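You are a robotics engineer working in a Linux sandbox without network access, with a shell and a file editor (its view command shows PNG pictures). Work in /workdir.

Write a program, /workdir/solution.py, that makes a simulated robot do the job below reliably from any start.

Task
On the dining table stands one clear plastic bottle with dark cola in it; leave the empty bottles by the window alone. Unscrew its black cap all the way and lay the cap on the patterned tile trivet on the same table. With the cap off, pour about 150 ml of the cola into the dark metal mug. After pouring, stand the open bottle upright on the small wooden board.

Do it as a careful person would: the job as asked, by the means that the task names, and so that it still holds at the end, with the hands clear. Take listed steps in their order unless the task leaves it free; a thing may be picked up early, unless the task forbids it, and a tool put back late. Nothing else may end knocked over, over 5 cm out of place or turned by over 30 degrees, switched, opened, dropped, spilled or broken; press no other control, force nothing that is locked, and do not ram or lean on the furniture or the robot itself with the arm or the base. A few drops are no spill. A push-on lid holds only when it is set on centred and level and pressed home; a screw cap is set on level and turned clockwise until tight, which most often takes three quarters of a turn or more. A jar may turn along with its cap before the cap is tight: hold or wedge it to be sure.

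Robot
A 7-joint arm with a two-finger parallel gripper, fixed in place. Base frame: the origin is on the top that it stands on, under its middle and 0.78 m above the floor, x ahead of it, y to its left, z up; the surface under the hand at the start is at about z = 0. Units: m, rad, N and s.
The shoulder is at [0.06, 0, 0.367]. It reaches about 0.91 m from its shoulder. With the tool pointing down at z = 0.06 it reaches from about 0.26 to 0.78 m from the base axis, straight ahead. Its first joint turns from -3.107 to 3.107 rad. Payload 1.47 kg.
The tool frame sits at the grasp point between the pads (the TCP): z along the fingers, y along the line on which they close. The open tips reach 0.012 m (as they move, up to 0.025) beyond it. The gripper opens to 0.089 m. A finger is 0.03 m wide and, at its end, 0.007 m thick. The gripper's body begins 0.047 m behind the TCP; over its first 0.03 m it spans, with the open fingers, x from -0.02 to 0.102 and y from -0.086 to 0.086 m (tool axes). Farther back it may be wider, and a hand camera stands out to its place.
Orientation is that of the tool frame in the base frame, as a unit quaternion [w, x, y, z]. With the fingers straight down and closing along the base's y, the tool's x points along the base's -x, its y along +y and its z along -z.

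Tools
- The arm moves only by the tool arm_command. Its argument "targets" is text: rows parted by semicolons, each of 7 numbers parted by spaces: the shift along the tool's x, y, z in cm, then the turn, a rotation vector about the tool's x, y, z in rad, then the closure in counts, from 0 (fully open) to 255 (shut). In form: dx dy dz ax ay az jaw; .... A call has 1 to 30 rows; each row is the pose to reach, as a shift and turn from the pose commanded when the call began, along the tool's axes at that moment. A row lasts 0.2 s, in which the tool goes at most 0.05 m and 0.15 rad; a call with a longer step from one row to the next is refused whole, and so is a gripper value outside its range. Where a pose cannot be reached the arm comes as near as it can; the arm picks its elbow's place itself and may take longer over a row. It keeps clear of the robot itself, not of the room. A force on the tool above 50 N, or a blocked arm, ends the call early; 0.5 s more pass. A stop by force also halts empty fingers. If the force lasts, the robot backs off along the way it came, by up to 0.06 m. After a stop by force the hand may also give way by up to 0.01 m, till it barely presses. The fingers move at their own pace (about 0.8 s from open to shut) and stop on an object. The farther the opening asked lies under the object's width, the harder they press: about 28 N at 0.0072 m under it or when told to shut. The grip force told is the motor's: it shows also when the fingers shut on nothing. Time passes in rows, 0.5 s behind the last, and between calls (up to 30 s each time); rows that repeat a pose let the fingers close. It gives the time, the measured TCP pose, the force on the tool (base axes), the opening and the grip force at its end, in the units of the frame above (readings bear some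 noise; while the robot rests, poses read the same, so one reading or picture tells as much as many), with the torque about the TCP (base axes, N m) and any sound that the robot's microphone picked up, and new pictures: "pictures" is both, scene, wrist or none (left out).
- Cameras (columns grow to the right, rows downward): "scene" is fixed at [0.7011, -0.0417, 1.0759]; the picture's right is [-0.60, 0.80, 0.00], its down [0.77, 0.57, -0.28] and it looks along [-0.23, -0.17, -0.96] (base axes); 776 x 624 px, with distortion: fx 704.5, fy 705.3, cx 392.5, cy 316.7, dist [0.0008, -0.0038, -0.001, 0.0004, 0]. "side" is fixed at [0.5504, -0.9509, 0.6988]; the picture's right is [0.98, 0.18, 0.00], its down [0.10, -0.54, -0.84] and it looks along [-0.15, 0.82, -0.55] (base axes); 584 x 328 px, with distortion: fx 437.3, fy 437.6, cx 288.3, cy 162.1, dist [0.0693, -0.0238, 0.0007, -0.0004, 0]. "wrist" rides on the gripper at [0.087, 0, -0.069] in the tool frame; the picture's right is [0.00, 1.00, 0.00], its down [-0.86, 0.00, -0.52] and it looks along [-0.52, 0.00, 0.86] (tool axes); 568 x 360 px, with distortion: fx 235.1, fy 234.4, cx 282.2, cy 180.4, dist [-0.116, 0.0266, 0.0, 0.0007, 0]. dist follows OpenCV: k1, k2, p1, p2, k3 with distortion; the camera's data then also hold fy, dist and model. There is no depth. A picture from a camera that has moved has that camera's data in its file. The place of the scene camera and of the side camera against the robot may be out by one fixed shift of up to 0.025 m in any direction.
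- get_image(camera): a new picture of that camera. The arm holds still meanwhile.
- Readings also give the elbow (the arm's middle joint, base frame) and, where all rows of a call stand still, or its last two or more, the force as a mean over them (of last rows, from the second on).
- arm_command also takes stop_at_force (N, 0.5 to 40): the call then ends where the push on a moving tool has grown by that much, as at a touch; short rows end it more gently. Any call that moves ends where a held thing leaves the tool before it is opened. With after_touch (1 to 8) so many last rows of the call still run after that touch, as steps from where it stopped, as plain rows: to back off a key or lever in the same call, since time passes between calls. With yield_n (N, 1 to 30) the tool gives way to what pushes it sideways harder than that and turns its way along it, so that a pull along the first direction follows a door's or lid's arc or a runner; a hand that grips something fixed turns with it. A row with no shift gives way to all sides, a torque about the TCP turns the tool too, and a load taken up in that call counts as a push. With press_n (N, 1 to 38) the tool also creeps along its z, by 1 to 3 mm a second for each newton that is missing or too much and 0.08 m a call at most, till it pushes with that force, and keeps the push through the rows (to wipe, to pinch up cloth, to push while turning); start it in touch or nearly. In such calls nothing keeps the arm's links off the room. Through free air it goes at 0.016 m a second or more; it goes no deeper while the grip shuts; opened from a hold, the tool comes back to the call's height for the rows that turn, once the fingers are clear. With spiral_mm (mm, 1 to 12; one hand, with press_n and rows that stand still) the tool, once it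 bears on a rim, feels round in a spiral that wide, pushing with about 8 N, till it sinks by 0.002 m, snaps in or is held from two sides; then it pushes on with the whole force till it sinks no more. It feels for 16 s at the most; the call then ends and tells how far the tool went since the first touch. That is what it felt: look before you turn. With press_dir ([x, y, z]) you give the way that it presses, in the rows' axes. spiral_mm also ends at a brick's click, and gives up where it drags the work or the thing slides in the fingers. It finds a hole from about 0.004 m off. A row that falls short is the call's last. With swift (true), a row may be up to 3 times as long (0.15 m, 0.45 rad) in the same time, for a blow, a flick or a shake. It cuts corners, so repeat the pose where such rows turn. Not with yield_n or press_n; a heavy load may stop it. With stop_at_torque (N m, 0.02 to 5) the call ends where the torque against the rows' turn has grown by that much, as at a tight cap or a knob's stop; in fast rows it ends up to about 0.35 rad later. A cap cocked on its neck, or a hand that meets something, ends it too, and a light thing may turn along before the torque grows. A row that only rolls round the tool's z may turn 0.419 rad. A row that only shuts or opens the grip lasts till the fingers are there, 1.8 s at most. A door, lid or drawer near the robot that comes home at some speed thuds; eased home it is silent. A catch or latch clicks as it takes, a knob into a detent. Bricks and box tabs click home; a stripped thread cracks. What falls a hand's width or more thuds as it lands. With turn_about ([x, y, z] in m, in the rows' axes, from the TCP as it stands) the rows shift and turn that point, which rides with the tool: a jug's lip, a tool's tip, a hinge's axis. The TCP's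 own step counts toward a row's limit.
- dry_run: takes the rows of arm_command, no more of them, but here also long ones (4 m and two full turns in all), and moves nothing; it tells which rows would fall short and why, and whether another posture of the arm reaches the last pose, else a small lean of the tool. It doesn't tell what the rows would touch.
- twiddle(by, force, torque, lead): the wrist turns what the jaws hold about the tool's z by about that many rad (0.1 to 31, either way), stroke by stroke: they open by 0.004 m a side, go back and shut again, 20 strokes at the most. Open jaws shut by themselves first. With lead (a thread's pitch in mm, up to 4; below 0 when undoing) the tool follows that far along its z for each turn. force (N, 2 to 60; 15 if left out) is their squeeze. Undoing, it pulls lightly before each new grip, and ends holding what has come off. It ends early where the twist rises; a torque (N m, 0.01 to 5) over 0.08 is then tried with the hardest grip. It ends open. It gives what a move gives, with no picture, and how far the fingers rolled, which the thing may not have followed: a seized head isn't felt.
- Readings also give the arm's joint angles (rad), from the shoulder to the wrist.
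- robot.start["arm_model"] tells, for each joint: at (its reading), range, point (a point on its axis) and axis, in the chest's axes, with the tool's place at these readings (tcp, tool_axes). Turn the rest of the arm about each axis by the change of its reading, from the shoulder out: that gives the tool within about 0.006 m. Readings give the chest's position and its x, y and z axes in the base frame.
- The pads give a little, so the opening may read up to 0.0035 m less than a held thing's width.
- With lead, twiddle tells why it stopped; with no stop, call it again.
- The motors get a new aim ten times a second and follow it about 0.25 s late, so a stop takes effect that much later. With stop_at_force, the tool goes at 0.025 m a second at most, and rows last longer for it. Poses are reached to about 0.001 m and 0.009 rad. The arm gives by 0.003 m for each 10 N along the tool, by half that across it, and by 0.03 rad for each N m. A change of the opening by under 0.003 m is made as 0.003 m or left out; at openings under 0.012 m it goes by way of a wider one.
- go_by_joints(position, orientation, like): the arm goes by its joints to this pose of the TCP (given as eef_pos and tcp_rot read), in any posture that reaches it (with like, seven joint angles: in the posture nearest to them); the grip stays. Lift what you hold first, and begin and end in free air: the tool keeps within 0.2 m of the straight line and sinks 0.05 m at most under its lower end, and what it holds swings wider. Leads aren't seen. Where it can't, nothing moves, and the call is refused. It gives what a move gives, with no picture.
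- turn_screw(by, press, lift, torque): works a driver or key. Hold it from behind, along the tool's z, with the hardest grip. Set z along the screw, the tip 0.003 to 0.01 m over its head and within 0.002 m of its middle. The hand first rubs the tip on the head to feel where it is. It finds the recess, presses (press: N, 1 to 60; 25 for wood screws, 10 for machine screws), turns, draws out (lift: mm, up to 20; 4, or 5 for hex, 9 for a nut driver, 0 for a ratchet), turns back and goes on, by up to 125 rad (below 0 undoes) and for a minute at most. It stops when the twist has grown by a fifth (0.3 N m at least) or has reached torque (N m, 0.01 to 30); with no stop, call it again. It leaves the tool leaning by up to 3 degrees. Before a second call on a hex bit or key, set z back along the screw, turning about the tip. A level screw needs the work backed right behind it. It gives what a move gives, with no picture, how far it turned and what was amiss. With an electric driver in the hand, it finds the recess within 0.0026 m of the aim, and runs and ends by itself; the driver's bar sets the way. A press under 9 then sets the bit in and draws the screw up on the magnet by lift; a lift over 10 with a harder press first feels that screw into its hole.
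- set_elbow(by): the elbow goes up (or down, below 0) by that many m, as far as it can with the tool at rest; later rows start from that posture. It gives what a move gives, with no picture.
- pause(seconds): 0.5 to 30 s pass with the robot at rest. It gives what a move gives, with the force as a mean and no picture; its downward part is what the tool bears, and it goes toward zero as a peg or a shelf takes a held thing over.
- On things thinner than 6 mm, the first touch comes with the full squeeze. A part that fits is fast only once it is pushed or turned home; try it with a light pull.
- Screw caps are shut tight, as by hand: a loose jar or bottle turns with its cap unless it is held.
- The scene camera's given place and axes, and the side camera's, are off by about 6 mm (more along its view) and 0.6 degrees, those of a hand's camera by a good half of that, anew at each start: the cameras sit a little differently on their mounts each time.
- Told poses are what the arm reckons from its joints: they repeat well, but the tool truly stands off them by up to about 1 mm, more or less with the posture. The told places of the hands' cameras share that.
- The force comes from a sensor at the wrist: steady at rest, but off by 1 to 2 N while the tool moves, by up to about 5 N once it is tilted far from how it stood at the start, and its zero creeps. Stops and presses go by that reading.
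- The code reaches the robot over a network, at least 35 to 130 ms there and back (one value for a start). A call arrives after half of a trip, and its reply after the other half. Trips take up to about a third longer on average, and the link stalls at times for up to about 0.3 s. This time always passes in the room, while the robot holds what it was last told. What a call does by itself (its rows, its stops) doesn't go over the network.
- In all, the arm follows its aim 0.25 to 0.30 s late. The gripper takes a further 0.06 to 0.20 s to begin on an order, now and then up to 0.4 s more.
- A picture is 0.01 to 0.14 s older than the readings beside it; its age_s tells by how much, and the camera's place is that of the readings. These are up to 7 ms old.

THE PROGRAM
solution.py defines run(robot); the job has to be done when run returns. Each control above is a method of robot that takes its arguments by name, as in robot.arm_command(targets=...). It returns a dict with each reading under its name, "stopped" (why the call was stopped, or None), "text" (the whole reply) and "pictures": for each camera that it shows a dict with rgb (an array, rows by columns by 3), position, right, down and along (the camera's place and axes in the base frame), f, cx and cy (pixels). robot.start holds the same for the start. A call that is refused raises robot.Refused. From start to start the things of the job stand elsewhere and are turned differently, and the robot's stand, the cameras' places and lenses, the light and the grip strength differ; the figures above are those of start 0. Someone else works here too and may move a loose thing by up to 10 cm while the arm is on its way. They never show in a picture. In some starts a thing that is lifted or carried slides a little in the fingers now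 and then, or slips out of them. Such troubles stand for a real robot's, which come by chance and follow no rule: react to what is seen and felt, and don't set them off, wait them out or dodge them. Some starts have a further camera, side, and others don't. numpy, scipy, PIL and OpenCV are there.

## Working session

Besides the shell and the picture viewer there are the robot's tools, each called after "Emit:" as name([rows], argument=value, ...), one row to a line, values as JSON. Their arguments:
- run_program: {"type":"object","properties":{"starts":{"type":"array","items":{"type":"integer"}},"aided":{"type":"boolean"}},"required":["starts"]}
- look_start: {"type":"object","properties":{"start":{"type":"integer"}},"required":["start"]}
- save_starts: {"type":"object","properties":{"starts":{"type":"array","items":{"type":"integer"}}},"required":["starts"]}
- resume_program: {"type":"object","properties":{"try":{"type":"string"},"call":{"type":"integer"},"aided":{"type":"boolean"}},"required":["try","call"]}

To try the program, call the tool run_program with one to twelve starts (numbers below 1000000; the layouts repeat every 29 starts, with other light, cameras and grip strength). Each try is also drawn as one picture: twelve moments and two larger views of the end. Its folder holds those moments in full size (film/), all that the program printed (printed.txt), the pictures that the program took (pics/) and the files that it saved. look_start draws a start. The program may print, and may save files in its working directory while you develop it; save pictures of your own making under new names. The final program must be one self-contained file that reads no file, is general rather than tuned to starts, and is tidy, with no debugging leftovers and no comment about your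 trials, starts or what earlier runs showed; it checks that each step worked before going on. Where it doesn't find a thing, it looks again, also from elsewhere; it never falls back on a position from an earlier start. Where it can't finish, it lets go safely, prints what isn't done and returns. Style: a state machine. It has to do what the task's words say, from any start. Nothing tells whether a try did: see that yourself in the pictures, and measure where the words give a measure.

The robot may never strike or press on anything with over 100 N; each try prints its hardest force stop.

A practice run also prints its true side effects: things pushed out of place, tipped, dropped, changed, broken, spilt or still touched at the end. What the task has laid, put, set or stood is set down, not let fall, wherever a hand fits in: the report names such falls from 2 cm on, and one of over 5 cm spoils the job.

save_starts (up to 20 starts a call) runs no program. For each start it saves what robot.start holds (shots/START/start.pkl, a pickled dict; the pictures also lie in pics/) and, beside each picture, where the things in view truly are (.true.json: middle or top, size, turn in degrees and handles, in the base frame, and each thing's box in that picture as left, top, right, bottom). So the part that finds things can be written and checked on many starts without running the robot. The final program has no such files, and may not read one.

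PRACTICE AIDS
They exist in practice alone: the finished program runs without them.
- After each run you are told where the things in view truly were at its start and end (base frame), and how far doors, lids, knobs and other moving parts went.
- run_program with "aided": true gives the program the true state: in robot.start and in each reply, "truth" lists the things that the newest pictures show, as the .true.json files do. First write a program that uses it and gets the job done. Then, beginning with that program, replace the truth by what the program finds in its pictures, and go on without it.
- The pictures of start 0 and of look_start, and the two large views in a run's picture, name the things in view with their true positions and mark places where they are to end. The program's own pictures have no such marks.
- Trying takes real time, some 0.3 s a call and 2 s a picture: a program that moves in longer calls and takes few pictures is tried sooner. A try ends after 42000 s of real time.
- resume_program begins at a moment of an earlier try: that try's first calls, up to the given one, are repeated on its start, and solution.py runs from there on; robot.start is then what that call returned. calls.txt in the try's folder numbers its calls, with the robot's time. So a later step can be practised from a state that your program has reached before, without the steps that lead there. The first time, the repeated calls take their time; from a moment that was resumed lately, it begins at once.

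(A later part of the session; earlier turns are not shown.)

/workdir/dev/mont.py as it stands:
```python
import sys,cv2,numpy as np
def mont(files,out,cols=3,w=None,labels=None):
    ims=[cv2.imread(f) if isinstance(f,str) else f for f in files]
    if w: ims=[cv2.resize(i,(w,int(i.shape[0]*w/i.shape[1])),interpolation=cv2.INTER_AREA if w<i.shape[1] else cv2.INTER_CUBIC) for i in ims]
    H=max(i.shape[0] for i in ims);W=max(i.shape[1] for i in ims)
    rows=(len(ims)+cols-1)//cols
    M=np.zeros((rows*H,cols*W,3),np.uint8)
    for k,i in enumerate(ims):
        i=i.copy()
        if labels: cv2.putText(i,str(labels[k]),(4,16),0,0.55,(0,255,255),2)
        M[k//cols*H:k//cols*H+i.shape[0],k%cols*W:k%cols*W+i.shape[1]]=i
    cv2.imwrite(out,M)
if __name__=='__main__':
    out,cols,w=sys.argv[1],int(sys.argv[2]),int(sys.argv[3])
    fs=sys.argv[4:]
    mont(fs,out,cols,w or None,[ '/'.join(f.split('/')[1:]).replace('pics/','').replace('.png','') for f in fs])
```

Emit:
run_program(starts=[167,168,170,172,173,174,175,176,177,178,179,180])

```text
start 167: the program ran to its end; ended at 176 s after 117 calls; force stops 0; side effects: none; picture: runs/029_start167/film.png
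truly, at the start (base frame, m): soda bottle middle [0.693, 0.127, 0.129], turned 45.0 degrees; middle pewter measure middle [0.547, 0.317, 0.075], turned -127.0 degrees; small board middle [0.396, 0.453, 0.006], turned 45.0 degrees; lid middle [0.693, 0.127, 0.245], turned 45.0 degrees
truly, at the end (base frame, m): soda bottle middle [0.389, 0.443, 0.136], turned 64.0 degrees; middle pewter measure middle [0.547, 0.317, 0.075], turned -127.0 degrees; small board middle [0.396, 0.453, 0.006], turned 45.0 degrees
   0.0 s  survey
   5.7 s  grip_cap
  31.6 s  loosen_cap
  56.7 s  unscrew_cap
  75.9 s  lay_cap
  91.3 s  back_off
  97.0 s  survey
 102.2 s  grip_bottle
 119.3 s  lift_bottle
 126.9 s  carry_bottle
 126.9 s  pour
 151.7 s  carry_bottle
 151.7 s  stand_bottle
Poured 149 ml by weight, 149 ml by level.
 168.6 s  survey
Done, with 149 ml poured.

start 168: the program ran to its end; ended at 189 s after 116 calls; force stops 0; side effects: none; picture: runs/029_start168/film.png
truly, at the start (base frame, m): soda bottle middle [0.693, 0.127, 0.129], turned 45.0 degrees; middle pewter measure middle [0.497, 0.261, 0.075], turned -78.0 degrees; small board middle [0.396, 0.452, 0.006], turned 45.0 degrees; lid middle [0.693, 0.127, 0.245], turned 45.0 degrees
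truly, at the end (base frame, m): soda bottle middle [0.38, 0.454, 0.136], turned 110.0 degrees; middle pewter measure middle [0.497, 0.261, 0.075], turned -78.0 degrees; small board middle [0.396, 0.452, 0.006], turned 45.0 degrees
   0.0 s  survey
  10.2 s  grip_cap
  37.2 s  loosen_cap
  59.8 s  unscrew_cap
  79.0 s  lay_cap
  95.0 s  back_off
 101.5 s  survey
 107.7 s  grip_bottle
 126.2 s  lift_bottle
 133.8 s  carry_bottle
 133.8 s  pour
 162.2 s  carry_bottle
 162.2 s  stand_bottle
Poured 150 ml by weight, 146 ml by level.
 180.8 s  survey
Done, with 147 ml poured.

start 170: the program ran to its end; ended at 183 s after 114 calls; force stops 0; side effects: none; picture: runs/029_start170/film.png
truly, at the start (base frame, m): soda bottle middle [0.693, 0.127, 0.129], turned 45.0 degrees; middle pewter measure middle [0.239, 0.302, 0.075], turned 150.0 degrees; small board middle [0.396, 0.452, 0.006], turned 45.0 degrees; lid middle [0.693, 0.127, 0.245], turned 45.0 degrees; tile trivet middle [0.325, 0.071, 0.008], turned 67.0 degrees
truly, at the end (base frame, m): soda bottle middle [0.393, 0.453, 0.136], turned 120.0 degrees; middle pewter measure middle [0.239, 0.302, 0.075], turned 150.0 degrees; small board middle [0.396, 0.452, 0.006], turned 45.0 degrees
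   0.0 s  survey
  10.8 s  grip_cap
  37.8 s  loosen_cap
  60.0 s  unscrew_cap
  78.6 s  lay_cap
  94.0 s  back_off
  99.9 s  survey
 105.8 s  grip_bottle
 124.2 s  lift_bottle
 132.2 s  carry_bottle
 132.2 s  pour
 158.9 s  carry_bottle
 158.9 s  stand_bottle
Poured 150 ml by weight, 153 ml by level.
 176.3 s  survey
Done, with 153 ml poured.

start 172: the program ran to its end; ended at 194 s after 116 calls; force stops 0; side effects: none; picture: runs/029_start172/film.png
truly, at the start (base frame, m): soda bottle middle [0.693, 0.056, 0.129], turned 45.0 degrees; middle pewter measure middle [0.583, 0.325, 0.075], turned 24.0 degrees; small board middle [0.396, 0.382, 0.006], turned 45.0 degrees; lid middle [0.693, 0.056, 0.245], turned 45.0 degrees; tile trivet middle [0.325, 0.0, 0.008], turned 67.0 degrees
truly, at the end (base frame, m): soda bottle middle [0.387, 0.375, 0.136], turned 100.0 degrees; middle pewter measure middle [0.583, 0.325, 0.075], turned 24.0 degrees; small board middle [0.396, 0.382, 0.006], turned 45.0 degrees
   0.0 s  survey
  10.5 s  grip_cap
  37.6 s  loosen_cap
  64.2 s  unscrew_cap
  84.2 s  lay_cap
  98.9 s  back_off
 104.8 s  survey
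 111.0 s  grip_bottle
 132.0 s  lift_bottle
 140.6 s  carry_bottle
 140.6 s  pour
 167.1 s  carry_bottle
 167.1 s  stand_bottle
Poured 150 ml by weight, 138 ml by level.
 184.8 s  survey
Done, with 140 ml poured.

start 173: the program ran to its end; ended at 185 s after 115 calls; force stops 0; side effects: none; picture: runs/029_start173/film.png
truly, at the start (base frame, m): soda bottle middle [0.693, 0.127, 0.129], turned 45.0 degrees; middle pewter measure middle [0.537, 0.289, 0.075], turned 114.0 degrees; small board middle [0.396, 0.452, 0.006], turned 45.0 degrees
truly, at the end (base frame, m): soda bottle middle [0.397, 0.457, 0.136], turned 99.0 degrees; middle pewter measure middle [0.537, 0.289, 0.075], turned 114.0 degrees; small board middle [0.396, 0.452, 0.006], turned 45.0 degrees
   0.0 s  survey
  10.1 s  grip_cap
  38.7 s  loosen_cap
  60.0 s  unscrew_cap
  80.4 s  lay_cap
  96.3 s  back_off
 102.4 s  survey
 107.9 s  grip_bottle
 125.5 s  lift_bottle
 133.3 s  carry_bottle
 133.3 s  pour
 160.3 s  carry_bottle
 160.3 s  stand_bottle
Poured 150 ml by weight, 151 ml by level.
 178.0 s  survey
Done, with 150 ml poured.

start 174: the program ran to its end; ended at 187 s after 113 calls; force stops 0; side effects: none; picture: runs/029_start174/film.png
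truly, at the start (base frame, m): soda bottle middle [0.58, -0.45, 0.129], turned 0.0 degrees; middle pewter measure middle [0.642, -0.183, 0.075], turned -31.0 degrees; small board middle [0.6, -0.01, 0.006], turned 0.0 degrees; lid middle [0.58, -0.45, 0.245], turned 0.0 degrees
truly, at the end (base frame, m): soda bottle middle [0.587, -0.01, 0.136], turned 34.0 degrees; middle pewter measure middle [0.642, -0.183, 0.075], turned -31.0 degrees; small board middle [0.6, -0.01, 0.006], turned 0.0 degrees
   0.0 s  survey
   6.4 s  grip_cap
  34.2 s  loosen_cap
  57.9 s  unscrew_cap
  79.3 s  lay_cap
  95.2 s  back_off
 101.1 s  survey
 106.9 s  grip_bottle
 128.3 s  lift_bottle
 136.9 s  carry_bottle
 136.9 s  pour
 160.8 s  carry_bottle
 160.8 s  stand_bottle
Poured 149 ml by weight, 159 ml by level.
 178.1 s  survey
Done, with 157 ml poured.

start 175: the program ran to its end; ended at 190 s after 111 calls; force stops 0; side effects: none; picture: runs/029_start175/film.png
truly, at the start (base frame, m): soda bottle middle [0.693, 0.127, 0.129], turned 45.0 degrees; middle pewter measure middle [0.502, 0.329, 0.075], turned 144.0 degrees; small board middle [0.396, 0.452, 0.006], turned 45.0 degrees; lid middle [0.693, 0.127, 0.245], turned 45.0 degrees
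truly, at the end (base frame, m): soda bottle middle [0.395, 0.446, 0.136], turned 71.0 degrees; middle pewter measure middle [0.502, 0.329, 0.075], turned 144.0 degrees; small board middle [0.396, 0.452, 0.006], turned 45.0 degrees
   0.0 s  survey
  10.6 s  grip_cap
  37.7 s  loosen_cap
  58.1 s  unscrew_cap
  78.5 s  lay_cap
  94.4 s  back_off
 100.4 s  survey
 106.2 s  grip_bottle
 126.8 s  lift_bottle
 135.5 s  carry_bottle
 135.5 s  pour
 161.2 s  carry_bottle
 161.2 s  stand_bottle
Poured 150 ml by weight, 151 ml by level.
 179.6 s  survey
Done, with 150 ml poured.

start 176: the program ran to its end; ended at 190 s after 109 calls; force stops 0; side effects: none; picture: runs/029_start176/film.png
truly, at the start (base frame, m): soda bottle middle [0.693, 0.127, 0.129], turned 45.0 degrees; middle pewter measure middle [0.51, 0.327, 0.075], turned 85.0 degrees; small board middle [0.396, 0.452, 0.006], turned 45.0 degrees
truly, at the end (base frame, m): soda bottle middle [0.401, 0.445, 0.136], turned 90.0 degrees; middle pewter measure middle [0.51, 0.327, 0.075], turned 85.0 degrees; small board middle [0.396, 0.452, 0.006], turned 45.0 degrees
   0.0 s  survey
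   8.3 s  grip_cap
  36.7 s  loosen_cap
  56.3 s  unscrew_cap
  77.5 s  lay_cap
  93.8 s  back_off
 100.1 s  survey
 106.8 s  grip_bottle
 128.6 s  lift_bottle
 136.7 s  carry_bottle
 136.7 s  pour
 161.3 s  carry_bottle
 161.3 s  stand_bottle
Poured 150 ml by weight, 142 ml by level.
 179.9 s  survey
Done, with 144 ml poured.

start 177: the program ran to its end; ended at 186 s after 112 calls; force stops 0; side effects: none; picture: runs/029_start177/film.png
truly, at the start (base frame, m): soda bottle middle [0.658, 0.163, 0.129], turned 45.0 degrees; middle pewter measure middle [0.417, 0.306, 0.075], turned -39.0 degrees; small board middle [0.361, 0.488, 0.006], turned 45.0 degrees; lid middle [0.658, 0.163, 0.245], turned 45.0 degrees
truly, at the end (base frame, m): soda bottle middle [0.358, 0.491, 0.136], turned 121.0 degrees; middle pewter measure middle [0.417, 0.306, 0.075], turned -39.0 degrees; small board middle [0.361, 0.488, 0.006], turned 45.0 degrees
   0.0 s  survey
   7.3 s  grip_cap
  35.7 s  loosen_cap
  55.7 s  unscrew_cap
  75.0 s  lay_cap
  90.7 s  back_off
  96.6 s  survey
 102.6 s  grip_bottle
 124.5 s  lift_bottle
 132.1 s  carry_bottle
 132.1 s  pour
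 159.0 s  carry_bottle
 159.0 s  stand_bottle
Poured 151 ml by weight, 156 ml by level.
 176.6 s  survey
Done, with 155 ml poured.

start 178: the program ran to its end; ended at 204 s after 129 calls; force stops 0; side effects: none; picture: runs/029_start178/film.png
truly, at the start (base frame, m): soda bottle middle [0.693, 0.127, 0.129], turned 45.0 degrees; middle pewter measure middle [0.571, 0.358, 0.075], turned 136.0 degrees; small board middle [0.396, 0.452, 0.006], turned 45.0 degrees
truly, at the end (base frame, m): soda bottle middle [0.39, 0.45, 0.136], turned 166.0 degrees; middle pewter measure middle [0.571, 0.358, 0.075], turned 136.0 degrees; small board middle [0.396, 0.452, 0.006], turned 45.0 degrees
   0.0 s  survey
  10.7 s  grip_cap
  37.8 s  loosen_cap
  71.0 s  unscrew_cap
  92.2 s  lay_cap
 107.7 s  back_off
 114.0 s  survey
 119.3 s  grip_bottle
 137.6 s  lift_bottle
 145.2 s  carry_bottle
 145.2 s  pour
 149.5 s  look_again
 152.6 s  carry_bottle
 152.6 s  pour
 179.2 s  carry_bottle
 179.2 s  stand_bottle
Poured 149 ml by weight, 148 ml by level.
 196.7 s  survey
Done, with 148 ml poured.

start 179: the program ran to its end; ended at 197 s after 118 calls; force stops 0; side effects: none; picture: runs/029_start179/film.png
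truly, at the start (base frame, m): soda bottle middle [0.728, 0.092, 0.129], turned 45.0 degrees; middle pewter measure middle [0.3, 0.274, 0.075], turned 72.0 degrees; small board middle [0.431, 0.417, 0.006], turned 45.0 degrees
truly, at the end (base frame, m): soda bottle middle [0.433, 0.419, 0.136], turned 131.0 degrees; middle pewter measure middle [0.3, 0.274, 0.075], turned 72.0 degrees; small board middle [0.431, 0.417, 0.006], turned 45.0 degrees
   0.0 s  survey
  10.7 s  grip_cap
  38.4 s  loosen_cap
  60.9 s  unscrew_cap
  80.5 s  lay_cap
  96.3 s  back_off
 102.3 s  survey
 108.1 s  grip_bottle
 127.1 s  lift_bottle
 135.1 s  carry_bottle
 135.1 s  pour
 161.3 s  carry_bottle
 161.3 s  stand_bottle
 164.2 s  look_again
 169.4 s  carry_bottle
 169.4 s  stand_bottle
Poured 149 ml by weight, 158 ml by level.
 189.7 s  survey
Done, with 156 ml poured.

start 180: the program ran to its end; ended at 187 s after 110 calls; force stops 0; side effects: none; picture: runs/029_start180/film.png
truly, at the start (base frame, m): soda bottle middle [0.693, 0.127, 0.129], turned 45.0 degrees; middle pewter measure middle [0.582, 0.346, 0.075], turned 31.0 degrees; small board middle [0.396, 0.452, 0.006], turned 45.0 degrees; lid middle [0.693, 0.127, 0.245], turned 45.0 degrees; tile trivet middle [0.325, 0.071, 0.008], turned 67.0 degrees
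truly, at the end (base frame, m): soda bottle middle [0.395, 0.446, 0.136], turned 87.0 degrees; middle pewter measure middle [0.582, 0.346, 0.075], turned 31.0 degrees; small board middle [0.396, 0.452, 0.006], turned 45.0 degrees
   0.0 s  survey
  11.6 s  grip_cap
  39.2 s  loosen_cap
  59.7 s  unscrew_cap
  80.3 s  lay_cap
  96.6 s  back_off
 102.7 s  survey
 109.2 s  grip_bottle
 128.1 s  lift_bottle
 136.3 s  carry_bottle
 136.3 s  pour
 160.5 s  carry_bottle
 160.5 s  stand_bottle
Poured 148 ml by weight, 149 ml by level.
 178.9 s  survey
Done, with 149 ml poured.
```

```bash
cd /workdir; cmp solution.py runs/029_start180/solution.py && echo "same file as ran"; grep -c "dev only\|log.txt\|open(" solution.py; python3 - <<'E'
import sys,glob; sys.path.insert(0,'dev')
from mont import mont
runs=sorted(glob.glob('runs/029_*'))
mont([sorted(glob.glob(r+'/film/*.png'))[-1] for r in runs],'view/end029.png',4,480,[r[-3:] for r in runs])
E
```

```text
same file as ran
0
```

View /workdir/view/end029.png

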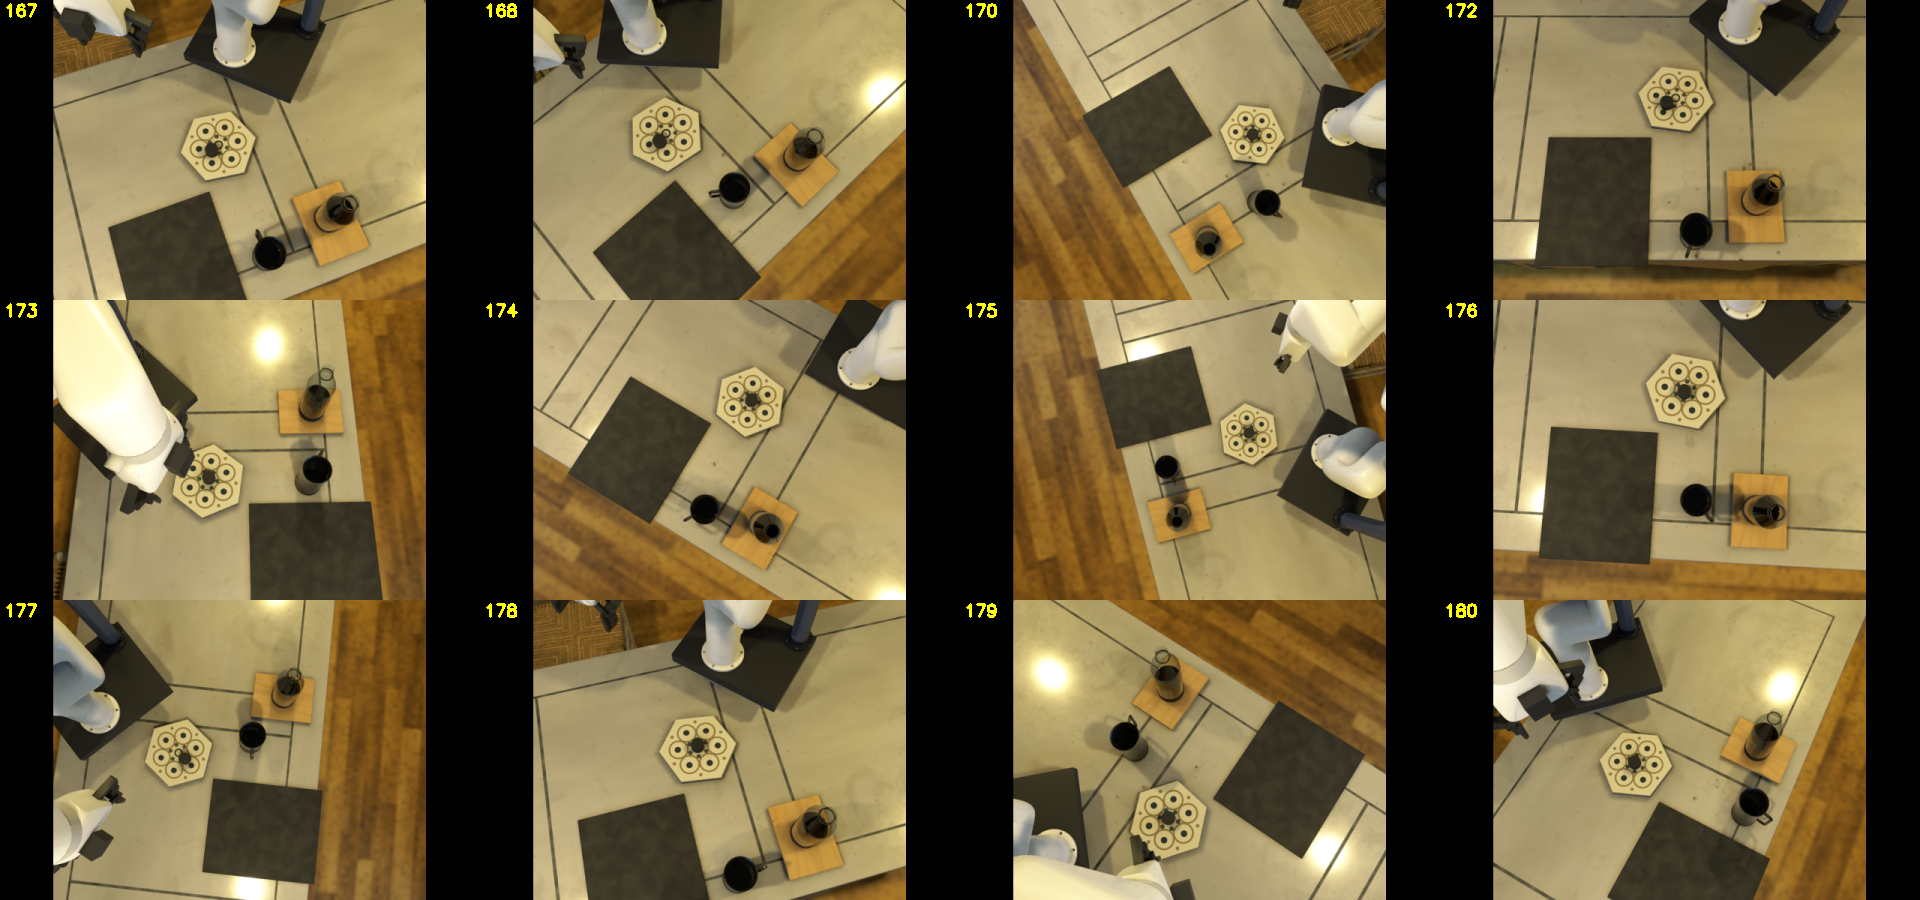

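```bash
cd /workdir; python3 - <<'E'
import sys,glob; sys.path.insert(0,'dev')
from mont import mont
import cv2
runs=sorted(glob.glob('runs/02[67]_*'))
ims=[cv2.imread(sorted(glob.glob(r+'/film/*.png'))[-1]) for r in runs]
ims=[i[:,int(.1*i.shape[1]):int(.9*i.shape[1])] for i in ims]
mont(ims,'view/end2627.png',6,320,[r[-3:] for r in runs])
E
cat src_v4/*.py | diff - solution.py; for r in runs/02[67]_*; do echo -n "${r: -3}:$(grep -c 's  lift_bottle' $r/log.txt)/$(grep -c 'held thing left' $r/log.txt) "; done
```

```text
3a4
> from itertools import cycle
26c27
< LIGHT_PUSH, FIRM_PUSH, HARDEST_PUSH = 3, 25, 33  # N on the cap while it is turned
---
> LIGHT_PUSH, FIRM_PUSHES = 3, (25, 29, 33)  # N on a loose cap, and on a tight one from one attempt to the next
750c751
<         self.push = FIRM_PUSH
---
>         self.pushes = cycle(FIRM_PUSHES)
903c904
<         self.press_centred(self.push)
---
>         self.press_centred(next(self.pushes))
907,908d907
<         if not loose:
<             self.push = min(self.push + 4, HARDEST_PUSH)
145:2/0 146:1/0 147:1/0 148:1/0 149:1/0 150:1/0 151:1/0 152:1/0 156:1/0 161:1/0 169:1/0 171:1/0 153:1/0 154:1/0 155:1/0 157:1/0 158:2/0 159:1/0 160:1/0 162:1/0 163:2/1 164:2/1 165:1/0 166:1/0 
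```

View /workdir/view/end2627.png

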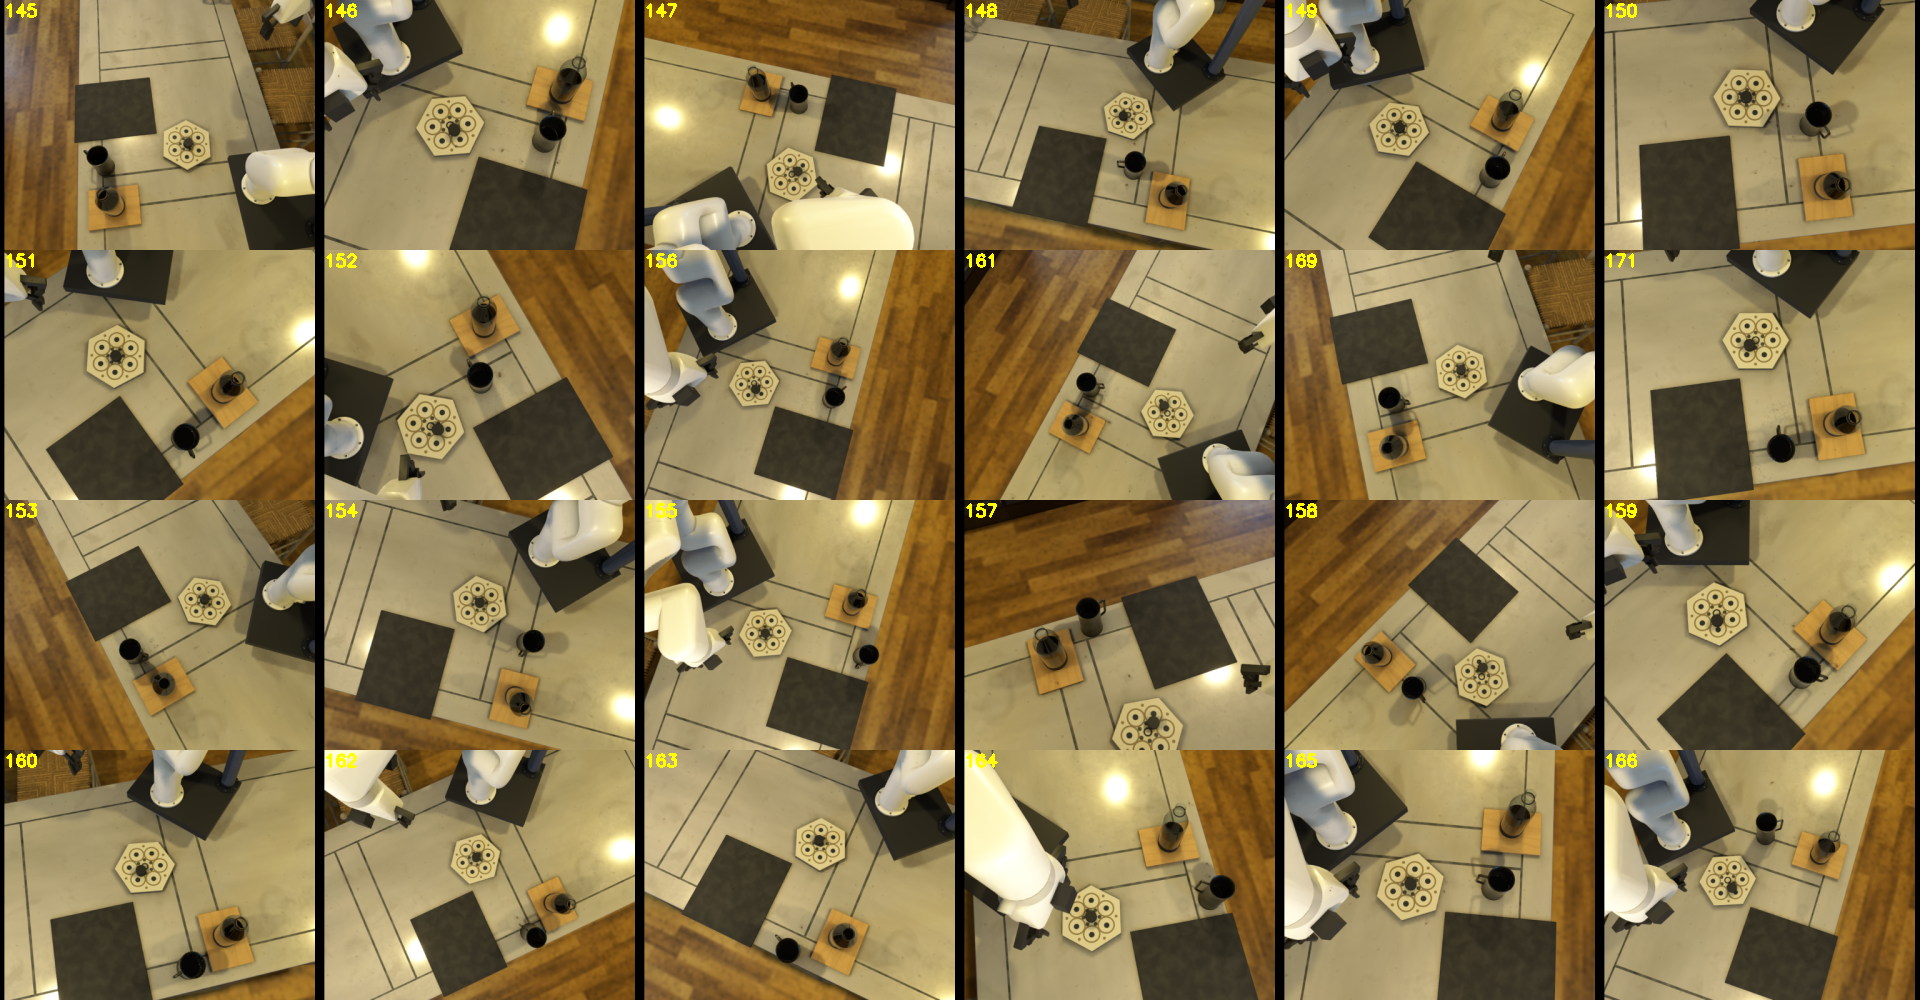

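```bash
cd /workdir && wc -l solution.py && python3 -m py_compile solution.py && echo compiled && grep -nE "open\(|pickle|truth|imwrite|np\.save|dbg|inj" solution.py | head; ls -dt */ | head; for f in $(find . -name solution.py -not -path ./solution.py 2>/dev/null | sort | tail -3); do cmp -s solution.py $f && echo "same as $f" || echo "differs from $f"; done
```

```text
1159 solution.py
compiled
__pycache__/
view/
runs/
dev/
src_v4/
src_v3/
src/
src_v2/
src_v1/
shots/
same as ./runs/029_start178/solution.py
same as ./runs/029_start179/solution.py
same as ./runs/029_start180/solution.py
```

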